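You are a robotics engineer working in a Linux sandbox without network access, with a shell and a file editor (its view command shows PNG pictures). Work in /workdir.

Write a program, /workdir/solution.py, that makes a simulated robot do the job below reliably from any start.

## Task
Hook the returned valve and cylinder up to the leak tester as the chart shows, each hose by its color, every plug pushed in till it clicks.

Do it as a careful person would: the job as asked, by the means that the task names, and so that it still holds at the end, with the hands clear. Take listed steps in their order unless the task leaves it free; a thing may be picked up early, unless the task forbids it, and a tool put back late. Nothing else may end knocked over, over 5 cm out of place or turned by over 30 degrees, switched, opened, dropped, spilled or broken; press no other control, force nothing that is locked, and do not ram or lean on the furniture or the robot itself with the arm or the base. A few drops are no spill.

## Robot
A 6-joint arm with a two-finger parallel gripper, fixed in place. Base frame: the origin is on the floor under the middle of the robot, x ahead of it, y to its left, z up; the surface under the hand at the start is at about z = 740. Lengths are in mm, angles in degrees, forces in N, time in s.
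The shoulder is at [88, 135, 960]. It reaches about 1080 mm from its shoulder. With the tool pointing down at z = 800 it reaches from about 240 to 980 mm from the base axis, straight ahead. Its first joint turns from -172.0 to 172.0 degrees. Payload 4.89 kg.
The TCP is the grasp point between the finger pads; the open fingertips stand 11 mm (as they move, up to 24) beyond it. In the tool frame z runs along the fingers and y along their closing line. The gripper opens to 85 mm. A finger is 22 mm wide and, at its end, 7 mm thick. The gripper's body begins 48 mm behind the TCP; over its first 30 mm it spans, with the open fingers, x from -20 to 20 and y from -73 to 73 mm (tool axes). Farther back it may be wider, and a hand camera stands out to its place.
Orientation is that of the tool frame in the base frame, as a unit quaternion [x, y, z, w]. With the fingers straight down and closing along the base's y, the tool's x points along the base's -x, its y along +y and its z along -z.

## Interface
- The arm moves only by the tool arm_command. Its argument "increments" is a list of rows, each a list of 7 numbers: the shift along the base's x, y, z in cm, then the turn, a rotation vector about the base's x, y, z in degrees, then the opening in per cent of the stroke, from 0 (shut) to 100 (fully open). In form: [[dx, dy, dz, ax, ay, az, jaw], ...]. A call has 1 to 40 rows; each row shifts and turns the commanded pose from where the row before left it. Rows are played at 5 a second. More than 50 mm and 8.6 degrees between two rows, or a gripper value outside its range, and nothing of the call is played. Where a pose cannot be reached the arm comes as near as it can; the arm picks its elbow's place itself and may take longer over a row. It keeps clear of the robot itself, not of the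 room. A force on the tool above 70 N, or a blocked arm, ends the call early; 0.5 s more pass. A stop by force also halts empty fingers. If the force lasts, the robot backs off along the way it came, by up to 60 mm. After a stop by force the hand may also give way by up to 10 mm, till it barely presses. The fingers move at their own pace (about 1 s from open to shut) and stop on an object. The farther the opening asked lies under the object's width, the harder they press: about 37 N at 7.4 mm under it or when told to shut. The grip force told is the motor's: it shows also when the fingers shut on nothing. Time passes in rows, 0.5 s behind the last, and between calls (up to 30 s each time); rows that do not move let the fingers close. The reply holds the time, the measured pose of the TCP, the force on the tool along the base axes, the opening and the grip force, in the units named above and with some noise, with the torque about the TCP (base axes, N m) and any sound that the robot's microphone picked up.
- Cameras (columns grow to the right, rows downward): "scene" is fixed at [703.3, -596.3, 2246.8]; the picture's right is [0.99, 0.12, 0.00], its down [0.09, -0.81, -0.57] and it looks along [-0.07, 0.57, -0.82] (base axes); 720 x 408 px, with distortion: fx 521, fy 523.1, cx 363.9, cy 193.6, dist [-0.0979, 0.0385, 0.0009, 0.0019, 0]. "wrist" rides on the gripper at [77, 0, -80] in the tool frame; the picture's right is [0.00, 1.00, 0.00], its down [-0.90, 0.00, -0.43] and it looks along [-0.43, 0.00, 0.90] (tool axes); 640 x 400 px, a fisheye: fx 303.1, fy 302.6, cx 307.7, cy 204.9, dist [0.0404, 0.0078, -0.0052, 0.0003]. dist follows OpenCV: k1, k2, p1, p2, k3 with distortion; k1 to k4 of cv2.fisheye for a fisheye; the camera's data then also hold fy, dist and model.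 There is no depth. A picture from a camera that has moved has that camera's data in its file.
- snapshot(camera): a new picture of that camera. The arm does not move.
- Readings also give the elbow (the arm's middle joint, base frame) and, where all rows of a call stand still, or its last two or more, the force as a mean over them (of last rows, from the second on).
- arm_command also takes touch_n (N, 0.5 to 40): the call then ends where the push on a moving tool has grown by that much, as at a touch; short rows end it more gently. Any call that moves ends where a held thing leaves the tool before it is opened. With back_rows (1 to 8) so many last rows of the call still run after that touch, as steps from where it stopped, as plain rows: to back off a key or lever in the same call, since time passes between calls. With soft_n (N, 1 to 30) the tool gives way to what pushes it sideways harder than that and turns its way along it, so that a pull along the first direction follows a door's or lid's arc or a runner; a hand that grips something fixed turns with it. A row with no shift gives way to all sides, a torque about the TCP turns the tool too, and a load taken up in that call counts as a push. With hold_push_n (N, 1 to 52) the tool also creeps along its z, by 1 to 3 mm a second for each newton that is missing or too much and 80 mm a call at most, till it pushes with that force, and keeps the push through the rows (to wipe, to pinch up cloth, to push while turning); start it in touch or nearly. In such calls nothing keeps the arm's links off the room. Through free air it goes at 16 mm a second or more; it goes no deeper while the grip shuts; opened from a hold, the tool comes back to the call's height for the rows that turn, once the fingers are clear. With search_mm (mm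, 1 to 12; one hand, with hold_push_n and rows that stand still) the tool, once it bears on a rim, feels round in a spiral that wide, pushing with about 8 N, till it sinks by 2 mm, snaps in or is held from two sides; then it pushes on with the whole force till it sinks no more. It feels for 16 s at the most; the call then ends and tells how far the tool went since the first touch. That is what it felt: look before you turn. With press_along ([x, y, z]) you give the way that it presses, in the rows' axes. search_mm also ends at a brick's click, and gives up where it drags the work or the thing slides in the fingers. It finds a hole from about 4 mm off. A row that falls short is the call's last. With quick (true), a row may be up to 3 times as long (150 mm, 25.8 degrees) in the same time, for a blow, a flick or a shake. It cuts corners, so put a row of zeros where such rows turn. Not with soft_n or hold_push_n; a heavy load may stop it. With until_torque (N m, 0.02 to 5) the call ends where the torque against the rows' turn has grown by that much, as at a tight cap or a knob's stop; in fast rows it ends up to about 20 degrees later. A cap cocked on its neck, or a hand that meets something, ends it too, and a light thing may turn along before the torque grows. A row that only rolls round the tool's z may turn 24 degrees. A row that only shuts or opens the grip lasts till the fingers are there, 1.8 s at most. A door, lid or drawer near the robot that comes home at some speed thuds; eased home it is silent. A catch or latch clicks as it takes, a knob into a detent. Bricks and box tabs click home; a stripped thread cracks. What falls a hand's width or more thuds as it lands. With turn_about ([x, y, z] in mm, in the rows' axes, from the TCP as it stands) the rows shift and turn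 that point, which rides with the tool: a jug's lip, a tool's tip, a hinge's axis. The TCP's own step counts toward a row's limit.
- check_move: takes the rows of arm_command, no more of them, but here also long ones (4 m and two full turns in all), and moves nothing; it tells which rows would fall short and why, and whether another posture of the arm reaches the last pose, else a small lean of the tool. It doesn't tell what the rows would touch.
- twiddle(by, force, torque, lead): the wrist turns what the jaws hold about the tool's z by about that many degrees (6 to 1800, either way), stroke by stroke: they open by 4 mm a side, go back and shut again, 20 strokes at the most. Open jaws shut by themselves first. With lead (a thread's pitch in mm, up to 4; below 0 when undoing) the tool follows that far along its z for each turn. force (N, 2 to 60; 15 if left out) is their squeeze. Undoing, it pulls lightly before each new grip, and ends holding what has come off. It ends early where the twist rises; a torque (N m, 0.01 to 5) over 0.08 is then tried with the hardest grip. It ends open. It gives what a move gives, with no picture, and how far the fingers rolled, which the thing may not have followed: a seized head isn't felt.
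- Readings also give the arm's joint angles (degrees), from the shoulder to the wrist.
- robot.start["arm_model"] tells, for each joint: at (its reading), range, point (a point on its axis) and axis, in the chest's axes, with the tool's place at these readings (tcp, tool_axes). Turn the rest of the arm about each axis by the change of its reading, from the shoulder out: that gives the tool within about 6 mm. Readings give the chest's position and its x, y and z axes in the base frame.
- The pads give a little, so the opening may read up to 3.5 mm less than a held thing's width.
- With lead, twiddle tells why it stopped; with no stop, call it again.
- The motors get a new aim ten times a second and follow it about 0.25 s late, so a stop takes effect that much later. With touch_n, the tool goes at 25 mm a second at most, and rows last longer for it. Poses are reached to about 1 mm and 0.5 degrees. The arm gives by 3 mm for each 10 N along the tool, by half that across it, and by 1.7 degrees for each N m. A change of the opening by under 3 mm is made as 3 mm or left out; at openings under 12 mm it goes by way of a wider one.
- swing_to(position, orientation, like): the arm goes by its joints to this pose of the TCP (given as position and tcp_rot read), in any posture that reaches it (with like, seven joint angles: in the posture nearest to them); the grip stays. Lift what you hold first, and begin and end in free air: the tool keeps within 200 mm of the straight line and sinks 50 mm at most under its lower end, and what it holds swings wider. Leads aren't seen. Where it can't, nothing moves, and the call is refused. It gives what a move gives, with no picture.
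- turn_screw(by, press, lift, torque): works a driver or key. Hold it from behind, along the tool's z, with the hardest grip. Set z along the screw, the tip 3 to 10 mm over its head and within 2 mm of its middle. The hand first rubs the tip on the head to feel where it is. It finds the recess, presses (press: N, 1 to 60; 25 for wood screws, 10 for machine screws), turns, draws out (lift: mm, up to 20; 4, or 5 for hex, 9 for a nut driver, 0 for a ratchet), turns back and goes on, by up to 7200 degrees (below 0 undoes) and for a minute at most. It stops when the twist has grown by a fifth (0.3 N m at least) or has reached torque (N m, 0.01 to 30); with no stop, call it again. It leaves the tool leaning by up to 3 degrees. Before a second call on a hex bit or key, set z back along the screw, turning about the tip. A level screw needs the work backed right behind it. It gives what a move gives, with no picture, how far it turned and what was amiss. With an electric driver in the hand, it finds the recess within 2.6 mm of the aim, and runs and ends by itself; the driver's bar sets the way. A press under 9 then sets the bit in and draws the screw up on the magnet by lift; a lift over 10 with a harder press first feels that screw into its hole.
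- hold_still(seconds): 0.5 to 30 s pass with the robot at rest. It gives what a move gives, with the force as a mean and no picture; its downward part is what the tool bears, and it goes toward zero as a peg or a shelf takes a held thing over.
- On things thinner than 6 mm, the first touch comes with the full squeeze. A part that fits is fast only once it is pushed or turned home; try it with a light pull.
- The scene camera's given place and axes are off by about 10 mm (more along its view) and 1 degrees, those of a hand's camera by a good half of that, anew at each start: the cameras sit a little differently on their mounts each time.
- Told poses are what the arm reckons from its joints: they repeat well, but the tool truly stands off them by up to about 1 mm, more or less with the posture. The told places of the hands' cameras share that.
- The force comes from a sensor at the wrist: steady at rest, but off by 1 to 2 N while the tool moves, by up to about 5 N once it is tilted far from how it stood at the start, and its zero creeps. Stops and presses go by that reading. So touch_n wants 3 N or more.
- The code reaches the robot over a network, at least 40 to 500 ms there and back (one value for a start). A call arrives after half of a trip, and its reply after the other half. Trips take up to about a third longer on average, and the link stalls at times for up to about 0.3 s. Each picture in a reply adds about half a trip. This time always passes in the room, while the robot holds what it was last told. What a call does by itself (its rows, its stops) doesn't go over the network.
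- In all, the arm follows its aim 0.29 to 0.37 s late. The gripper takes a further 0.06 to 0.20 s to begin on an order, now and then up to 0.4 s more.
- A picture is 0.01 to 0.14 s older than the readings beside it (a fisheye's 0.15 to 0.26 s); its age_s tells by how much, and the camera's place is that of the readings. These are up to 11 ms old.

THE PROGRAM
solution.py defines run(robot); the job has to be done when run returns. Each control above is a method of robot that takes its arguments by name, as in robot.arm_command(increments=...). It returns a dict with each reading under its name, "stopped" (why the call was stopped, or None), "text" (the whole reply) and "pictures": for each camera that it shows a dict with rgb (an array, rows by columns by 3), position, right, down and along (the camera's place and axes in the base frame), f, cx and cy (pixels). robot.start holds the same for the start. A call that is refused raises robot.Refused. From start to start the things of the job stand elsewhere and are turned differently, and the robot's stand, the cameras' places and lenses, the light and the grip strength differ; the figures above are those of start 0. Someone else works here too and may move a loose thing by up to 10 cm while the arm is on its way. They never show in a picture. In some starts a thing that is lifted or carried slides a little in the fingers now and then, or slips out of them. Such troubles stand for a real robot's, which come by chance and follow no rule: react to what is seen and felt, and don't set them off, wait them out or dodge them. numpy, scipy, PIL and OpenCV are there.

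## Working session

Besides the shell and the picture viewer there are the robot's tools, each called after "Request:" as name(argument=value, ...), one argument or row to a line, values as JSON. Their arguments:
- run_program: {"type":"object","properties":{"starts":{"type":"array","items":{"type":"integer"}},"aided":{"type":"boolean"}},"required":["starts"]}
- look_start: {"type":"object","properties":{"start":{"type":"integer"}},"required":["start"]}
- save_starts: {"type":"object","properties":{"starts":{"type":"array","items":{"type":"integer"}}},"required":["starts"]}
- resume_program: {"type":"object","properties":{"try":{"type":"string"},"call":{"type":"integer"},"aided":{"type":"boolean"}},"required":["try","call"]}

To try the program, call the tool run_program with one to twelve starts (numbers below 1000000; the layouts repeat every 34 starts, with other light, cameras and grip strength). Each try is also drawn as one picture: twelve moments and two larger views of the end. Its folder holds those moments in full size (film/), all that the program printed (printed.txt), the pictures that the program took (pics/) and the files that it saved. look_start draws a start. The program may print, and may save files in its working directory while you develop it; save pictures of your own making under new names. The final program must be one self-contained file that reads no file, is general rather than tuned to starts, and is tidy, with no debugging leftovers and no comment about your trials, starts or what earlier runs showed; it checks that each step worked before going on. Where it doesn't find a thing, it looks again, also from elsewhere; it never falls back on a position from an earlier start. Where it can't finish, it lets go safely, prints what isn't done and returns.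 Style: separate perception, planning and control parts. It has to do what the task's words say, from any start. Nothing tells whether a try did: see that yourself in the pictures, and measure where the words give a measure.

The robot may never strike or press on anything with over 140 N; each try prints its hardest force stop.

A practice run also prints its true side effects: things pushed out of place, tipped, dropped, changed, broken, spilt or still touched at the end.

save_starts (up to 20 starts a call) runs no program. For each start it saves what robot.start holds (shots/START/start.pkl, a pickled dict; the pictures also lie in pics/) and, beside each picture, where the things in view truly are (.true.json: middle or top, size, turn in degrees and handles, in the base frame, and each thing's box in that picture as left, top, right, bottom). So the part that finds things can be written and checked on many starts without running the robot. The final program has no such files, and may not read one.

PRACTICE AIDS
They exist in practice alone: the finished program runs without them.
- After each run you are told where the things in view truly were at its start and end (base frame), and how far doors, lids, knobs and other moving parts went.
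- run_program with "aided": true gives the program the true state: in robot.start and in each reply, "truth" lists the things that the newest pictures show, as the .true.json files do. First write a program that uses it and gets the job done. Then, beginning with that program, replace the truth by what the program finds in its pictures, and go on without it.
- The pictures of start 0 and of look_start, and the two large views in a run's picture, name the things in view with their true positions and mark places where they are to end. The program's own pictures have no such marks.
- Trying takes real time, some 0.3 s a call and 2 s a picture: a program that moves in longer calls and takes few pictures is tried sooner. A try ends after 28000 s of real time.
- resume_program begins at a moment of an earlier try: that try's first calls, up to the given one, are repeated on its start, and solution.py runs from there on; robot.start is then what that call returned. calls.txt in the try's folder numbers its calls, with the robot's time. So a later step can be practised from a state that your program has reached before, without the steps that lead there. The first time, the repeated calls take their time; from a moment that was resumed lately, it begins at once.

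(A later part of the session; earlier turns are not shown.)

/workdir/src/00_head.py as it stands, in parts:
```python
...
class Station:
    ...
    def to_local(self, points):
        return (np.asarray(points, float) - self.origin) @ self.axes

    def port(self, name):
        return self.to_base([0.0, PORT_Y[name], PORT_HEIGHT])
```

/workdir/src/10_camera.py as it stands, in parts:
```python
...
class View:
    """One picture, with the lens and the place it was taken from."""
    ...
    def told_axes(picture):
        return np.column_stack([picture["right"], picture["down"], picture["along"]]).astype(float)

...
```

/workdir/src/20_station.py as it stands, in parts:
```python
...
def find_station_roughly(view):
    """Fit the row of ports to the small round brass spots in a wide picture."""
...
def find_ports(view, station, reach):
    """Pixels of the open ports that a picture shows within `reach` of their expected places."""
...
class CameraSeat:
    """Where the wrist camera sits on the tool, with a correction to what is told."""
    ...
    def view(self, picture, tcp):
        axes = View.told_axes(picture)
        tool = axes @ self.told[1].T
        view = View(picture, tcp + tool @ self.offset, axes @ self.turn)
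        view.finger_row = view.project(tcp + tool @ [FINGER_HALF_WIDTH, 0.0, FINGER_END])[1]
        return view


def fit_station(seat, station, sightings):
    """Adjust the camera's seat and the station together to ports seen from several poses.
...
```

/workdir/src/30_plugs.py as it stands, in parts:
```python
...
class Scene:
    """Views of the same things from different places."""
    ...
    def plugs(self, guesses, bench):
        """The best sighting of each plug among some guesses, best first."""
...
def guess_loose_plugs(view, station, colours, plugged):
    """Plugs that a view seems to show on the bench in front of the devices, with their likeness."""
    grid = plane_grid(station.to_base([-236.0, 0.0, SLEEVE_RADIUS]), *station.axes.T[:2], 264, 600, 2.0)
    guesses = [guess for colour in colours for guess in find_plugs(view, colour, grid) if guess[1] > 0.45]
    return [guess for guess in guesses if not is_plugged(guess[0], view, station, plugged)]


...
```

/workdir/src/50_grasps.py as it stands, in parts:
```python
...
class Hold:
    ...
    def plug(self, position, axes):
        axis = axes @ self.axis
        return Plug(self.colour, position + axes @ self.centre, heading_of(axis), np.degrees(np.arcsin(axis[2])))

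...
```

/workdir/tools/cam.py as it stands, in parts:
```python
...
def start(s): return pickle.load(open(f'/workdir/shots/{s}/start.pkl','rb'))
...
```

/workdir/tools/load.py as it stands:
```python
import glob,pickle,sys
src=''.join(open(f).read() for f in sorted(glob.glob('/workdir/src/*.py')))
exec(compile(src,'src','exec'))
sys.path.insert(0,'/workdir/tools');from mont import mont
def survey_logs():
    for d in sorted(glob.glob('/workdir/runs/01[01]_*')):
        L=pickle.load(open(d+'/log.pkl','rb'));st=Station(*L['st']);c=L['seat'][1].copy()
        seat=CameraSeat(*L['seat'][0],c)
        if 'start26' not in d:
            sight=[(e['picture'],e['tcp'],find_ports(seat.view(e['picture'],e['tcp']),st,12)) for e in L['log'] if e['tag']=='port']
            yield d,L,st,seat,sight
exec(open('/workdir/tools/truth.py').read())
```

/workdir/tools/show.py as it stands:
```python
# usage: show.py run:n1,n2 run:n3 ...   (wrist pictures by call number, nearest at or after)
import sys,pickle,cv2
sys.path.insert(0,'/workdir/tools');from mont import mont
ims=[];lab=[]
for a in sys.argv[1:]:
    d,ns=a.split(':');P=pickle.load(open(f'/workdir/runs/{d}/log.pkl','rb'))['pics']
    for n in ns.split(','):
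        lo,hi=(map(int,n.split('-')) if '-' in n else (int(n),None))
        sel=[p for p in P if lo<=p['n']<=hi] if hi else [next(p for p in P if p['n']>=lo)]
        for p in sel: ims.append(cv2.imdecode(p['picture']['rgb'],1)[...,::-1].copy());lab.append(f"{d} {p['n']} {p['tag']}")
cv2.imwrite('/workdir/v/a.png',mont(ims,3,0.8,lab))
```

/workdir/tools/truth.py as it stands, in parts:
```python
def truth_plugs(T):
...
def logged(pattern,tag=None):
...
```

```bash
cd /workdir; cat runs/017_start67/log.txt | cut -c1-200; python3 - <<'E'
import pickle,numpy as np
L=pickle.load(open('runs/017_start67/log.pkl','rb'))
for p in L['pics']: print(p['n'],p['tag'],p['tcp'].round(),end=' | ')
E
python3 tools/show.py 017_start67:1-24
```

```text
[27 t44]     call: stopped in row 19: the force on the tool passed it None [2.7, -5.5, 1.3]
[51 t89]     call: stopped in row 5: the force on the tool passed its None [-0.9, -1.2, -0.1]
[68 t120] station None None [0. 0. 0. 0. 0. 0.]
[68 t120] cpu 3
2 locate_station [ 481.  200. 1080.] | 4 measure_station [609. 299. 940.] | 6 measure_station [477. 487. 886.] | 8 measure_station [543. 456. 846.] | 10 measure_station [568. 409. 886.] | 12 measure_station [688. 318. 877.] | 14 measure_station [732. 307. 837.] | 16 measure_station [763. 252. 876.] | 18 measure_station [861. 167. 876.] | 20 measure_station [919. 143. 847.] | 22 measure_station [927.  97. 883.] | 24 locate_station [926.  98. 895.] | 26 locate_station [929.  88. 895.] | 28 locate_station [635. 515. 894.] | 30 locate_station [ 462. -240. 1080.] | 32 locate_station [ 290.  -16. 1079.] | 34 measure_station [1001. -227.  939.] | 36 locate_station [1001. -227.  939.] | 38 locate_station [1055.   63.  938.] | 40 locate_station [948. 216. 939.] | 42 locate_station [1050.  -32.  938.]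 | 44 locate_station [750. 397. 938.] | 46 measure_station [1015.  328.  860.] | 48 locate_station [1014.  328.  883.] | 50 locate_station [697. 739. 882.] | 52 locate_station [731. 669. 893.] | 54 locate_station [ 729.  671. 1062.] | 56 locate_station [ 722.  679. 1060.] | 58 locate_station [ 917.  211. 1061.] | 60 measure_station [911. 424. 970.] | 62 locate_station [910. 423. 981.] | 64 locate_station [1003.  192.  980.] | 66 locate_station [564. 763. 980.] | 68 locate_station [ 993. -277.  980.] | 
```

View /workdir/v/a.png

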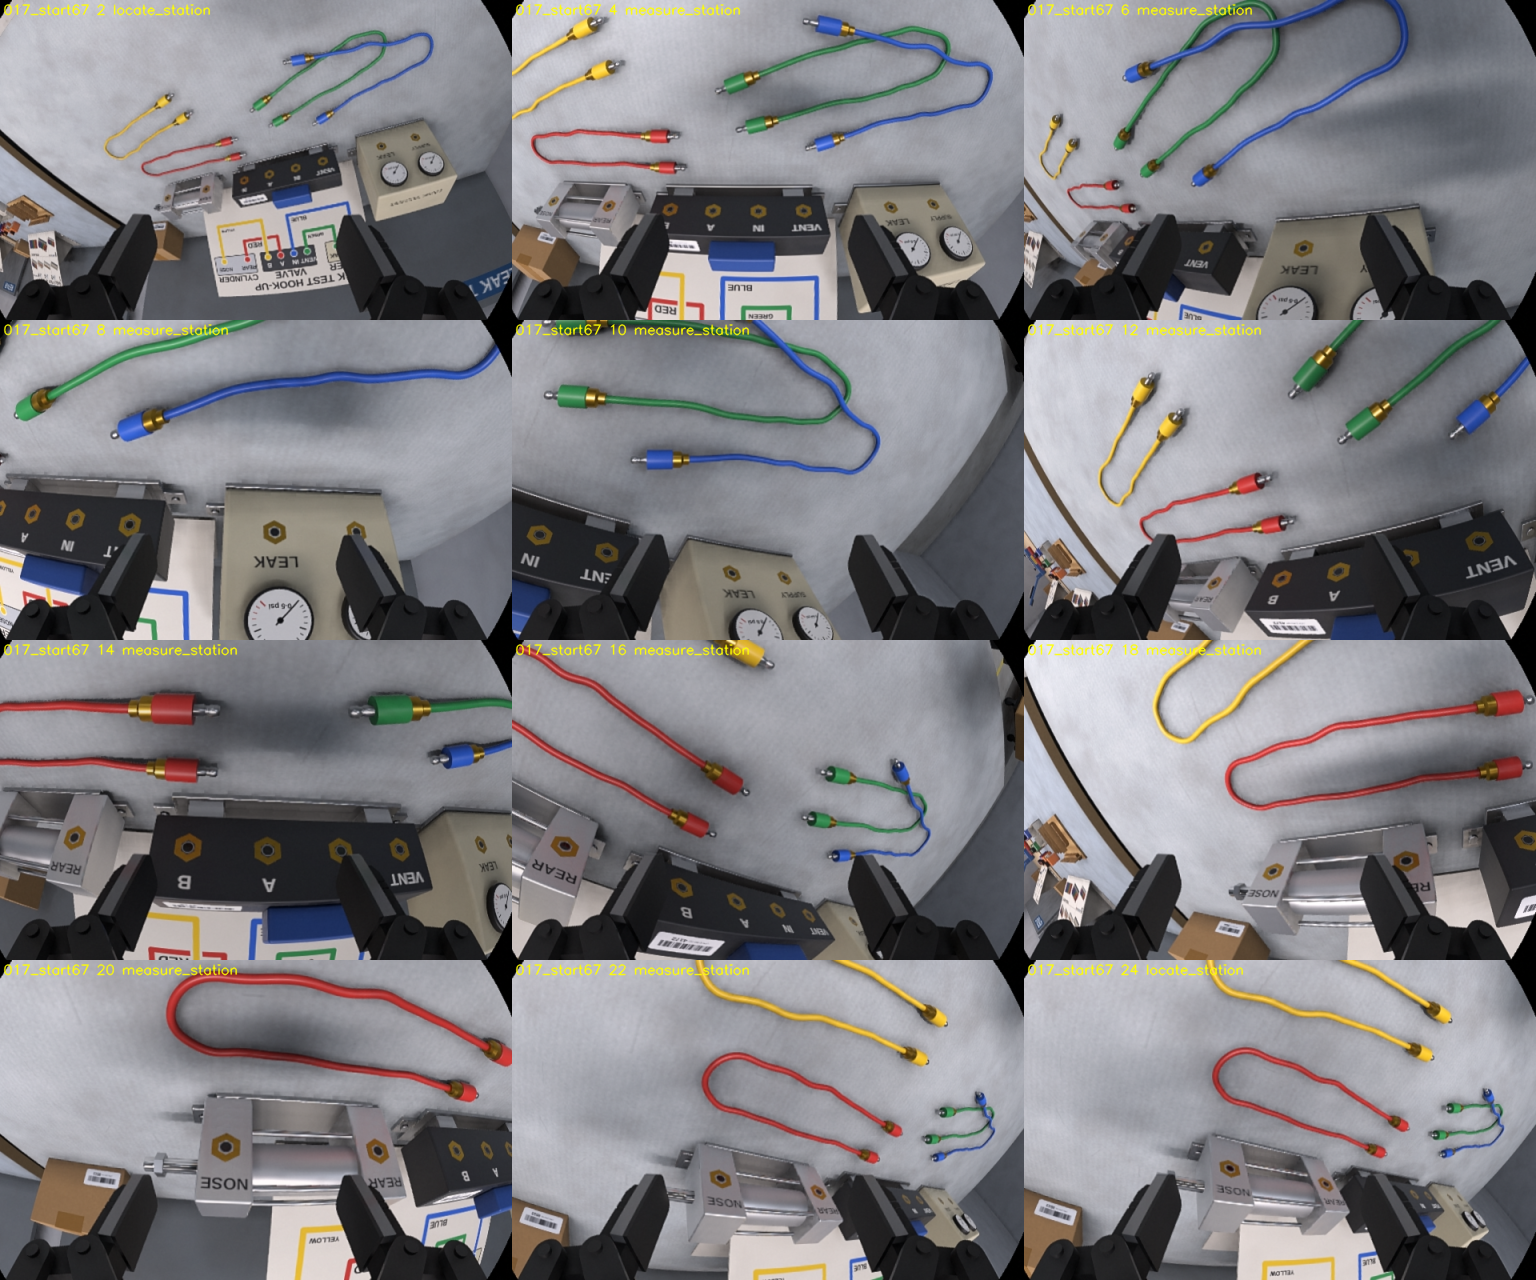

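```bash
cd /workdir && cat > /tmp/t.py <<'E'
exec(open('tools/load.py').read())
L=pickle.load(open('runs/017_start67/log.pkl','rb'))
P=L['pics']
for p in P: p['picture']['rgb']=cv2.imdecode(p['picture']['rgb'],1)
p=P[0];R0=p['R'];seat=CameraSeat((p['picture']['position']-p['tcp'])@R0,R0.T@View.told_axes(p['picture']))
st=find_station_roughly(seat.view(p['picture'],p['tcp']));print(st)
sight=[];miss=None
for p in P[1:11]:
    v=seat.view(p['picture'],p['tcp']);f=find_ports(v,st,28 if miss is None else 12);sight.append((p['picture'],p['tcp'],f))
    print(p['n'],st.to_local(p['tcp']).round(),list(f))
    seat,st,miss=fit_station(seat,st,sight);print('   ',st.origin.round(1),round(st.heading,2),seat.correction.round(1),round(miss,2))
E
python3 /tmp/t.py
```

```text
Station(origin=array([751.65977557, 396.73197067, 740.        ]), heading=44.55585556688807)
4 [-170.   30.  200.] ['LEAK', 'VENT', 'IN', 'A', 'B']
    [805.2 367.  736. ] 46.46 [  0.    6.8  -9.2  -1.  -11.1  -1.3] 4.04
6 [-139.  320.  150.] []
    [805.2 367.  736. ] 46.46 [  0.    6.8  -9.2  -1.  -11.1  -1.3] 4.04
8 [-116.  251.  110.] []
    [805.2 367.  736. ] 46.46 [  0.    6.8  -9.2  -1.  -11.1  -1.3] 4.04
10 [-133.  200.  150.] []
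    [805.2 367.  736. ] 46.46 [  0.    6.8  -9.2  -1.  -11.1  -1.3] 4.04
12 [-117.   51.  141.] []
    [805.2 367.  736. ] 46.46 [  0.    6.8  -9.2  -1.  -11.1  -1.3] 4.04
14 [-95.  12. 101.] []
    [805.2 367.  736. ] 46.46 [  0.    6.8  -9.2  -1.  -11.1  -1.3] 4.04
16 [-112.  -49.  140.] []
    [805.2 367.  736. ] 46.46 [  0.    6.8  -9.2  -1.  -11.1  -1.3] 4.04
18 [-107. -178.  140.] []
    [805.2 367.  736. ] 46.46 [  0.    6.8  -9.2  -1.  -11.1  -1.3] 4.04
20 [ -84. -237.  111.] []
    [805.2 367.  736. ] 46.46 [  0.    6.8  -9.2  -1.  -11.1  -1.3] 4.04
22 [-111. -274.  147.] []
    [805.2 367.  736. ] 46.46 [  0.    6.8  -9.2  -1.  -11.1  -1.3] 4.04
```

```bash
cd /workdir && python3 tools/brief.py 17 '017_start57' '017_start46'; sed -n '/^\[1[6-9][0-9]/,$p' runs/017_start57/log.txt | grep -v adv| cut -c1-230 | tail -22
```

```text
== 017_start57
   now y[-117,-17]h124 y[-75,13]h124 r[-82,-160]h83 g[-69,111]h-105 g[-19,98]h-105 b[-195,43]h-58 b[-239,15]h-57 r[-134,-152]h83 y[-109,-103]h-135L0.71 y[-91,-85]h51L0.70
27 g[-69,111]h-105->VENToutHIGH c35.4 lay_down   now g[-195,178]h1 g[-183,217]h1
51 y[-109,-102]h-133->B c40.0 !!  the fingers shut to 0.0 mm   now 
71 r[-82,-160]h83->REAR c41.4 SNAP   now r[-55,-122]h31
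108 r[-55,-122]h31->A c0.0 SNAP   now 
146 y[-75,12]h123->NOSE c42.0 lay_down   now y[-142,-301]h2 y[-131,-22]h94
169 y[-131,-22]h94->NOSE c49.0 SNAP   now y[-115,-380]h-7
209 y[-115,-380]h-7->B c0.0 !!  no plug is where it was seen   now 
214 y[-115,-380]h-7->B c0.0 tug
== 017_start46
   now y[-251,-138]h126 y[-208,-108]h125 g[-150,118]h-121 r[-75,-197]h114 r[-27,-176]h114 g[-106,91]h-122 b[-171,4]h-89 b[-120,5]h-93
31 y[-251,-138]h126->Bout c63.9 lay_down   now y[-215,-85]h96 y[-350,-138]h126
56 y[-214,-85]h96->NOSEout c64.3 lay_down   now y[-303,-85]h113 y[-365,-125]h121
82 r[-75,-197]h114->AoutHIGH c37.4 lay_down   now r[-215,-106]h-4 r[-221,-27]h5
107 g[-106,91]h-122->LEAK c62.5 tug lay_down   now g[-105,293]h-11 g[-150,226]h-53
132 g[-105,293]h-11->LEAK c44.2 SNAP   now g[-129,123]h-86
170 g[-129,122]h-86->VENT c18.0 tug <stop None> !!  the hose does not come along   now 
190 g[-134,122]h-72->VENT c18.0 tug lay_down   now g[-244,41]h-59
213 g[-244,41]h-59->VENT c0.0 SNAP   now y[-365,-125]h121
257 b[-120,5]h-95->SUPPLY c47.8 SNAP   now b[-117,39]h-56
297 b[-117,39]h-56->IN c0.0 SNAP   now y[-365,-125]h121
342 r[-215,-106]h-4->REAR c64.4 SNAP   now r[-129,52]h65 y[-244,-117]h101 y[-258,-136]h-126L0.71
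383 y[-258,-136]h-126->NOSEout c84.0 tug !!  there is no room for the fingers at the plug   now 
394 r[-129,52]h65->A c4.9 SNAP   now y[-234,-111]h122
446 y[-234,-111]h122->B c83.6 tug lay_down   now y[-121,-91]h1 y[-124,-155]h-9L0.67
467 y[-121,-90]h1->B c47.2 SNAP   now y[-58,-194]h-22
509 y[-58,-194]h-22->NOSE c18.0 tug !!  there is no room for the fingers at the plug   now 
518 y[-58,-194]h-22->NOSE c18.0 tug !!  there is no room for the fingers at the plug
[161 t330] lay_down <yellow[-74.6, 12.2, 8.9] h123 p-2.2 err[-1.3, 0.5, 0.3] tilt90 L0 ->NOSE c42.0>
[169 t362]    survey => 2 views, y[-142, -301]h2L0.91 y[-131, -22]h94L0.86 g[-195, 178]h2L0.84 g[-183, 217]h1L0.83 b[-195, 43]h-58L0.78 b[-238, 15]h-58L0.78
[169 t362] do_errand <yellow[-131.0, -22.4, 11.4] h94 p5.4 err[-1.0, 0.3, 3.0] tilt90 L0 ->NOSE c49.0>
[173 t369]    inspect => yellow[-130.6, -21.5, 8.8] h92 p-4.8 err[-0.4, -0.2, 0.2] tilt90
[176 t375] grip G(P[-130.2, -35.1, 27.3] h92 l30 r0 o34.0 c0.0); yellow[-130.8, -21.7, 8.5] h92 p0.0 err[-0.7, 0.1, -0.1] tilt90; 15.00; 19.50
[185 t402]    check_hold => yellow[-74.8, -310.5, 51.0] h0 p0.1 err[-0.0, -0.2, 0.5] tilt90 hold[-1.8, -0.0, 24.5] lean29.9 w16.8 gf40.8 L1.00
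[209 t446]    survey => 2 views, y[-115, -380]h-7L0.91 g[-195, 178]h1L0.85 g[-183, 217]h1L0.83 b[-239, 15]h-58L0.78 b[-195, 43]h-58L0.77
[209 t446] do_errand <yellow[-115.0, -380.3, 6.9] h-7 p-10.4 err[1.4, -2.0, -2.4] tilt84 L0 ->B c0.0>
[209 t446]    inspect => None
[209 t446]   !! do_errand no plug is where it was seen
[209 t446] recover <yellow[-115.0, -380.3, 6.9] h-7 p-10.4 err[1.4, -2.0, -2.4] tilt84 L0 ->B c0.0>
[214 t456]    survey => 2 views, y[-115, -380]h-7L0.91 g[-195, 178]h2L0.84 g[-183, 217]h1L0.84 b[-195, 43]h-58L0.78 b[-239, 15]h-58L0.77
[214 t456] do_errand <yellow[-114.9, -380.4, 6.6] h-7 p-9.4 err[1.5, -2.2, -2.7] tilt84 L0 ->B c0.0>
[214 t456]    inspect => None
[214 t456] tug ; yellow[-114.9, -380.4, 6.6] h-7 p-9.4 err[1.5, -2.2, -2.7] tilt84
[214 t456] cpu 30
```

```bash
cd /workdir && python3 tools/show.py 017_start57:27,53,58,169,209 017_start46:107,132,174,342,387,467,513
```

```text
(no output)
```

View /workdir/v/a.png

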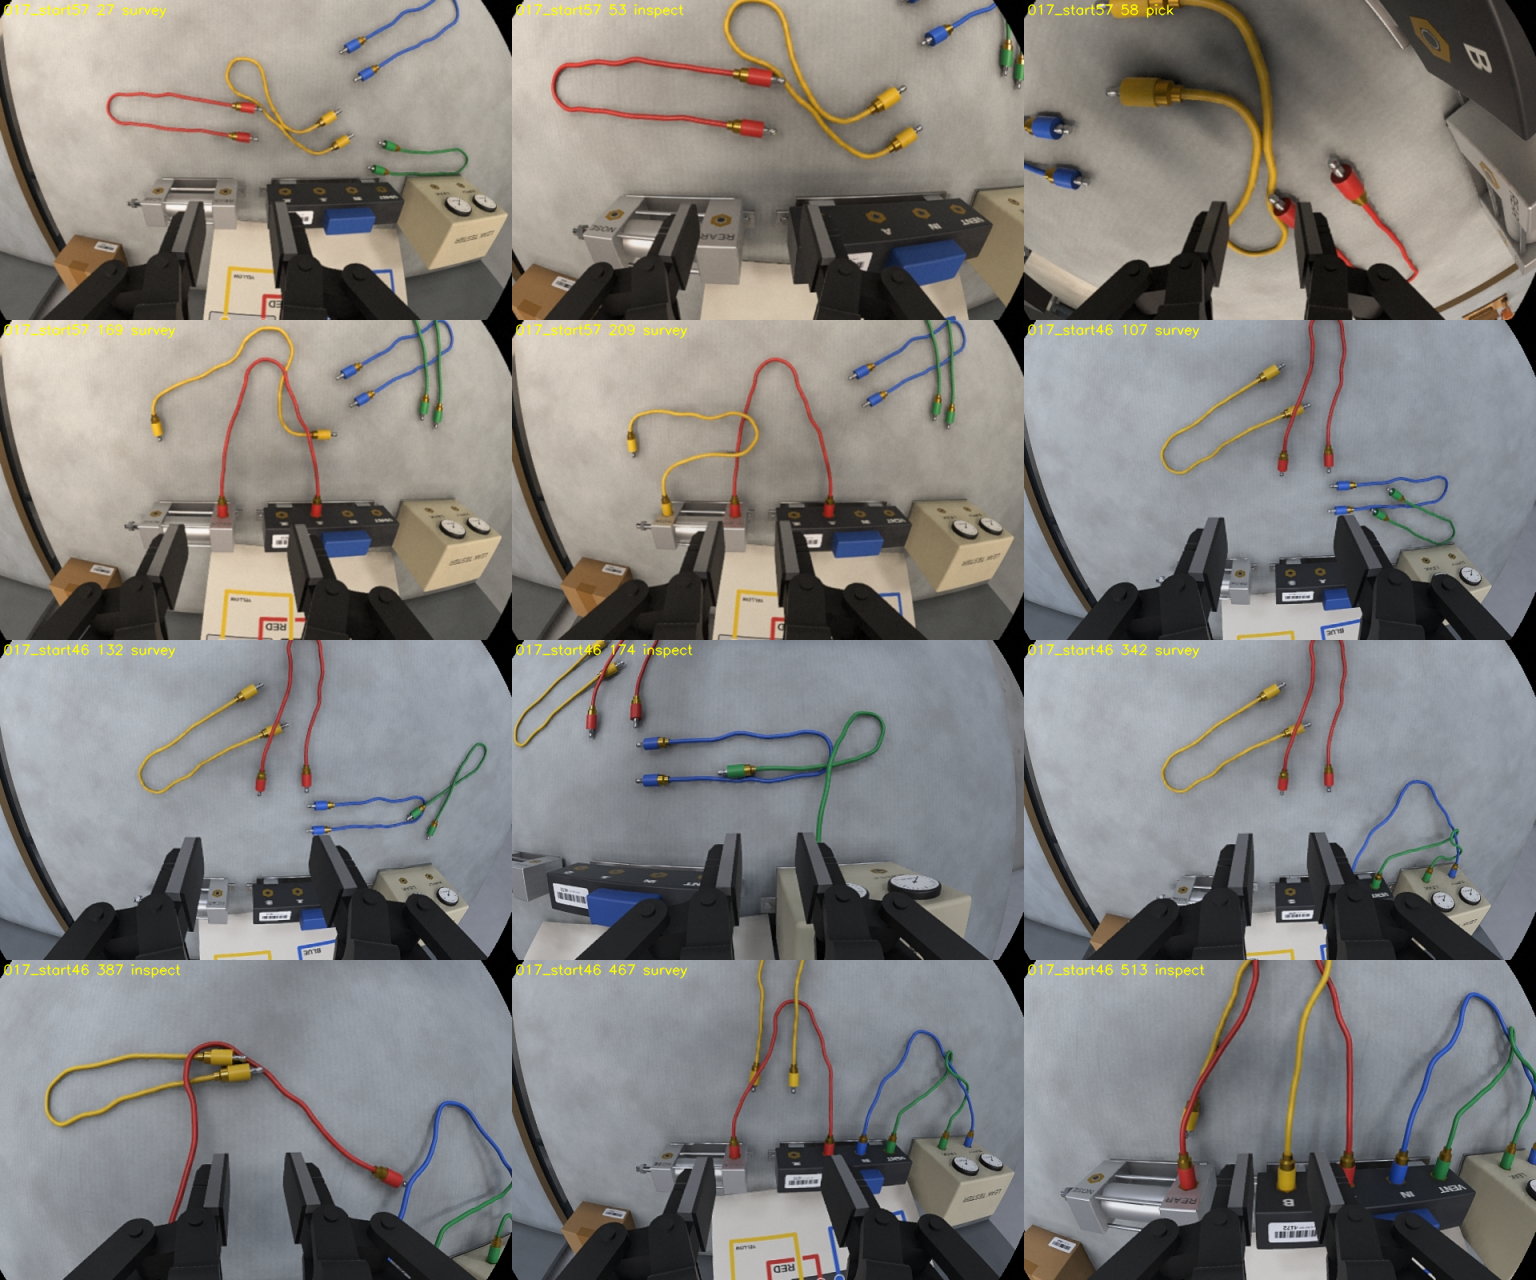

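```bash
cd /workdir && python3 tools/brief.py 30 '017_start49' '017_start52' 017_start50 017_start43 | cut -c1-170
```

```text
== 017_start49
   now y[-194,-196]h61 y[-238,-168]h59 r[-89,-161]h99 r[-38,-154]h100 b[-141,-18]h-64 g[-108,111]h-105 b[-95,4]h-65 g[-158,124]h-107
27 b[-141,-18]h-64->INout c77.1 lay_down   now b[-301,-22]h-84 b[-168,30]h-55
50 y[-238,-168]h59->Bout c61.4 lay_down   now y[-210,-203]h56 y[-348,-162]h79
74 r[-89,-161]h99->Aout c36.8 lay_down   now y[-258,-176]h72 r[-195,-25]h46 r[-95,-137]h21
96 r[-95,-137]h21->REAR c42.5 SNAP   now r[-191,-15]h66 y[-246,-180]h69 y[-252,-193]h-125 y[-263,-216]h-116L0.55
135 y[-252,-193]h-125->Bout c83.9 tug lay_down   now y[-36,-14]h-17 y[-258,-107]h-120 b[-143,63]h-43 r[-12,-30]h20 y[-190,36]h-96L0.59
158 y[-258,-107]h-120->NOSEout c57.3 tug lay_down   now y[-85,-32]h-41 y[-311,-113]h-107
181 r[-12,-30]h21->A c3.1 !!  there is no room for the fingers at the plug   now 
195 r[-12,-30]h21->A c3.1 tug lay_down   now y[-137,-52]h-61 r[-186,4]h68
218 r[-186,4]h68->A c18.0 tug lay_down   now r[-112,-71]h48
241 r[-112,-72]h48->A c18.0 tug lay_down   now r[-216,-15]h76
262 r[-216,-15]h76->A c0.0 SNAP   now 
303 b[-302,-22]h-89->INout c106.0 tug <stop None> lay_down   now b[-190,86]h-47 b[-381,-15]h-105L0.65
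328 b[-190,86]h-47->SUPPLYout c89.9 lay_down   now b[-294,236]h-27 b[-367,108]h-58
356 g[-108,111]h-105->LEAK c44.7 SNAP   now g[-123,81]h-54
396 g[-123,81]h-54->VENT c0.0 SNAP   now b[-367,108]h-58
440 y[-306,-111]h-100->NOSE c52.6 SNAP   now y[-165,-15]h64
482 y[-165,-16]h64->B c0.0 SNAP   now b[-367,108]h-58
527 b[-294,236]h-27->SUPPLY c66.6 SNAP   now b[-348,105]h-129L0.67
570 b[-348,105]h-129->IN c1.7 SNAP verify
== 017_start52
   now y[-179,-100]h76 y[-239,-110]h115 r[-85,-4]h66 r[-38,-26]h67 b[-211,23]h-115 b[-164,2]h-116 g[-101,105]h-117 g[-54,81]h-118 y[-201,-211]h-91L0.65 y[-202,-183]h95L0.
27 y[-239,-110]h115->Bout c58.8 lay_down   now y[-211,-112]h59 y[-282,-246]h-114L0.64 y[-278,-229]h67L0.63
50 y[-282,-246]h-114->NOSEout c86.5 !!  no plug is where it was seen   now 
61 y[-279,-230]h67->Bout c87.1 !!  no plug is where it was seen   now 
72 y[-211,-111]h59->Bout c63.7 lay_down   now y[-303,-50]h61 y[-344,-37]h98 y[-331,-94]h79L0.66 y[-337,-121]h-102L0.64
98 r[-38,-26]h67->REAR c33.8 SNAP   now r[-99,-47]h44
137 r[-99,-47]h44->A c0.0 SNAP   now y[-344,-37]h98
179 g[-54,81]h-118->LEAKoutHIGH c48.3 lay_down   now g[-148,127]h-18 g[-169,237]h-0 y[-336,-108]h-118L0.65
206 g[-148,127]h-18->VENT c52.2 SNAP   now g[-164,254]h54
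249 g[-164,254]h54->LEAK c0.0 SNAP   now y[-343,-38]h98 b[-163,30]h-122 y[-336,-120]h-103L0.66 b[-219,85]h-130L0.61
301 b[-163,30]h-122->SUPPLY c54.9 SNAP   now b[-189,137]h-75
342 b[-189,137]h-75->IN c0.8 SNAP   now 
385 y[-302,-51]h61->NOSE c66.7 SNAP   now y[-255,-140]h100 y[-187,-315]h87L0.64
426 y[-255,-140]h100->B c18.0 tug lay_down   now y[-138,-112]h80 y[-174,-283]h62L0.60 y[-228,-281]h-170L0.51
448 y[-138,-112]h80->B c0.0 SNAP verify
== 017_start50
   now y[-208,-179]h109 y[-236,-177]h99 r[-70,-132]h61 r[-111,-117]h90 g[-87,148]h-78 b[-189,46]h-119 g[-39,160]h-80 b[-230,69]h-120
27 b[-230,69]h-120->INout c97.4 lay_down   now g[-141,140]h-78 b[-174,16]h-102 b[-347,74]h-134L0.70
52 g[-39,161]h-74->LEAK c43.6 tug lay_down   now g[-253,240]h-44 b[-173,77]h-76 g[-228,291]h-8 b[-328,67]h-103L0.69
75 y[-236,-177]h99->Bout c87.4 tug lay_down   now y[-201,-155]h89 r[-107,-125]h78 y[-358,-181]h114
100 y[-201,-155]h89->NOSEout c68.4 lay_down   now y[-301,-149]h107 y[-233,-328]h-75L0.54
125 r[-74,-142]h42->REAR c50.0 SNAP   now r[-128,-87]h91 y[-208,-302]h-77L0.56
165 r[-128,-87]h91->A c0.0 SNAP   now y[-325,-71]h156 y[-376,-176]h163 b[-328,68]h-103L0.68
206 y[-376,-176]h163->B c72.0 SNAP   now y[-263,-62]h156 y[-74,-76]h112L0.62
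250 y[-263,-62]h156->NOSE c8.0 lay_down <stop None> !!  the hand was held up on its way <stop None>   now y[-232,-144]h128 y[-17,-198]h-122L0.59 y[-65,-88]h-55L0.53
274 y[-232,-144]h128->NOSE c18.0 !!  there is no room for the fingers at the plug   now 
288 y[-15,-197]h-128->NOSE c25.9 tug lay_down <stop None> !!  the hand was held up on its way <stop None>   now y[-242,-78]h62 y[-115,-228]h-2L0.51
310 y[-242,-78]h62->NOSE c0.0 SNAP   now 
352 b[-173,77]h-76->SUPPLYout c96.8 lay_down   now g[-281,244]h-25 b[-377,41]h-108 b[-334,38]h-87 g[-313,200]h-65L0.51
386 g[-281,244]h-25->LEAK c84.4 SNAP   now g[-181,111]h-105
428 g[-181,111]h-105->VENT c28.0 SNAP   now b[-347,27]h-126 b[-370,46]h-149L0.70
472 b[-347,27]h-126->SUPPLY c85.4 tug lay_down   now b[-198,138]h-44L0.70 b[-180,170]h-48L0.67
494 b[-198,138]h-44->IN c76.4 tug lay_down   now b[-121,32]h-1 b[-172,181]h22L0.62
523 b[-121,32]h-1->IN c47.3 SNAP   now 
575 b[-172,181]h23->SUPPLY c22.9 tug lay_down   now b[-162,325]h75
597 b[-162,325]h75->SUPPLY c0.0 SNAP verify
== 017_start43
   now y[-220,-84]h74 y[-171,-99]h74 r[-61,-169]h128 r[-22,-137]h124 g[-82,106]h-45 g[-64,126]h-53 b[-248,114]h-78 b[-199,127]h-78
27 y[-220,-84]h74->Bout c57.1 lay_down   now y[-181,-103]h57 y[-352,-78]h95
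52 y[-181,-104]h57->NOSEout c58.1 lay_down   now y[-300,-102]h68
78 r[-61,-169]h128->AoutHIGH c41.2 lay_down   now r[-228,-113]h-22 r[-198,-31]h-3
105 b[-248,114]h-80->INout c92.4 lay_down   now b[-351,141]h-102L0.67
131 r[-198,-31]h-3->A c61.2 SNAP   now r[-208,-164]h-63
172 r[-208,-164]h-63->REAR c0.0 SNAP   now y[-350,-80]h74 b[-351,141]h-102L0.68
215 b[-200,127]h-80->SUPPLYout c96.6 lay_down   now g[-90,113]h-40 g[-68,134]h-45 b[-300,121]h-101
241 g[-68,134]h-45->LEAK c63.7 tug lay_down   now g[-155,177]h-31 g[-121,273]h-14 b[-298,147]h-70
266 g[-120,273]h-14->LEAK c54.9 SNAP   now g[-103,102]h-41 b[-299,126]h-112
307 g[-103,102]h-41->VENT c9.5 SNAP   now y[-350,-80]h75 b[-318,68]h-128 b[-376,117]h-123L0.71
350 y[-300,-102]h68->NOSE c66.7 SNAP   now y[-323,-97]h112
392 y[-323,-98]h112->B c0.0 SNAP   now b[-376,117]h-124
436 b[-318,68]h-128->SUPPLY c67.0 SNAP   now b[-319,165]h-107L0.68
477 b[-319,165]h-107->IN c1.0 SNAP verify
```

```bash
cd /workdir && cat > /tmp/t.py <<'E'
exec(open('tools/load.py').read())
S=pickle.load(open('shots/0/start.pkl','rb'));M=S['arm_model']
for k,v in M.items(): print(k,np.round(v,2).tolist() if not isinstance(v,str) else v)
# false / true sightings
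rows=[]
for d in sorted(glob.glob('runs/017_*'))+sorted(glob.glob('runs/016_*')):
    name=d.split('/')[-1]
    if 'start67' in d: continue
    groups=[];last=-9
    for _,st,p,v in logged(name,'survey'):
        if p['n']-last>3: groups.append([])
        groups[-1].append((p,v));last=p['n']
    for g in groups[::2]:
        sc=Scene([v for p,v in g]);T=[t for p,v in g for t in truth_plugs(p['truth'])]
        gs=[x for p,v in g for x in guess_loose_plugs(v,st,['yellow'],[q for q in('B','NOSE') if any(t[0]=='yellow' and np.linalg.norm(t[1]-st.port(q))<20 for t in T)])]
        for s in sc.plugs(gs,st.origin[2]):
            e=min(np.linalg.norm(t[1]-s.plug.centre) for t in T if t[0]=='yellow')
            rows.append((name,g[0][0]['n'],s,e,[(v.picture,v.position,v.axes,v.finger_row) for p,v in g]))
pickle.dump([(a,b,(s.plug.colour,s.plug.centre,s.plug.heading,s.plug.pitch),s.likeness,e,v) for a,b,s,e,v in rows],open('/tmp/ys.pkl','wb'))
print(sorted(round(r[2].likeness,2) for r in rows if r[3]<6));print(sorted(round(r[2].likeness,2) for r in rows if r[3]>=6))
E
time python3 /tmp/t.py
```

```text
at [-11.5, -1.31, 0.0, 92.49, 91.25, 90.04, -11.55]
range [[-170.0, 170.0], [-95.0, 112.0], [0.0, 0.0], [2.0, 164.0], [-66.0, 273.0], [-170.0, 170.0], [-175.0, 175.0]]
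point [[60.0, 0.0, 0.0], [87.5, 135.2, 0.0], [87.5, 135.2, 0.0], [51.9, 8.8, 424.9], [435.9, -69.3, 416.8], [461.2, 55.1, 416.8], [559.3, 35.1, 316.9]]
axis [[0.0, 0.0, 1.0], [0.2, 0.98, 0.0], [0.0, 0.0, 0.0], [0.2, 0.98, 0.0], [-0.2, -0.98, 0.0], [-0.98, 0.2, -0.0], [0.0, -0.0, -1.0]]Traceback (most recent call last):
  File "/tmp/t.py", line 3, in <module>
    for k,v in M.items(): print(k,np.round(v,2).tolist() if not isinstance(v,str) else v)
                                  ~~~~~~~~^^^^^
    return _wrapfunc(a, 'round', decimals=decimals, out=out)
    return _wrapit(obj, method, *args, **kwds)
    result = getattr(arr, method)(*args, **kwds)
numpy._core._exceptions._UFuncOutputCastingError: Cannot cast ufunc 'multiply' output from dtype('float64') to dtype('bool') with casting rule 'same_kind'

real	0m0.409s
user	0m0.465s
sys	0m0.065s
```

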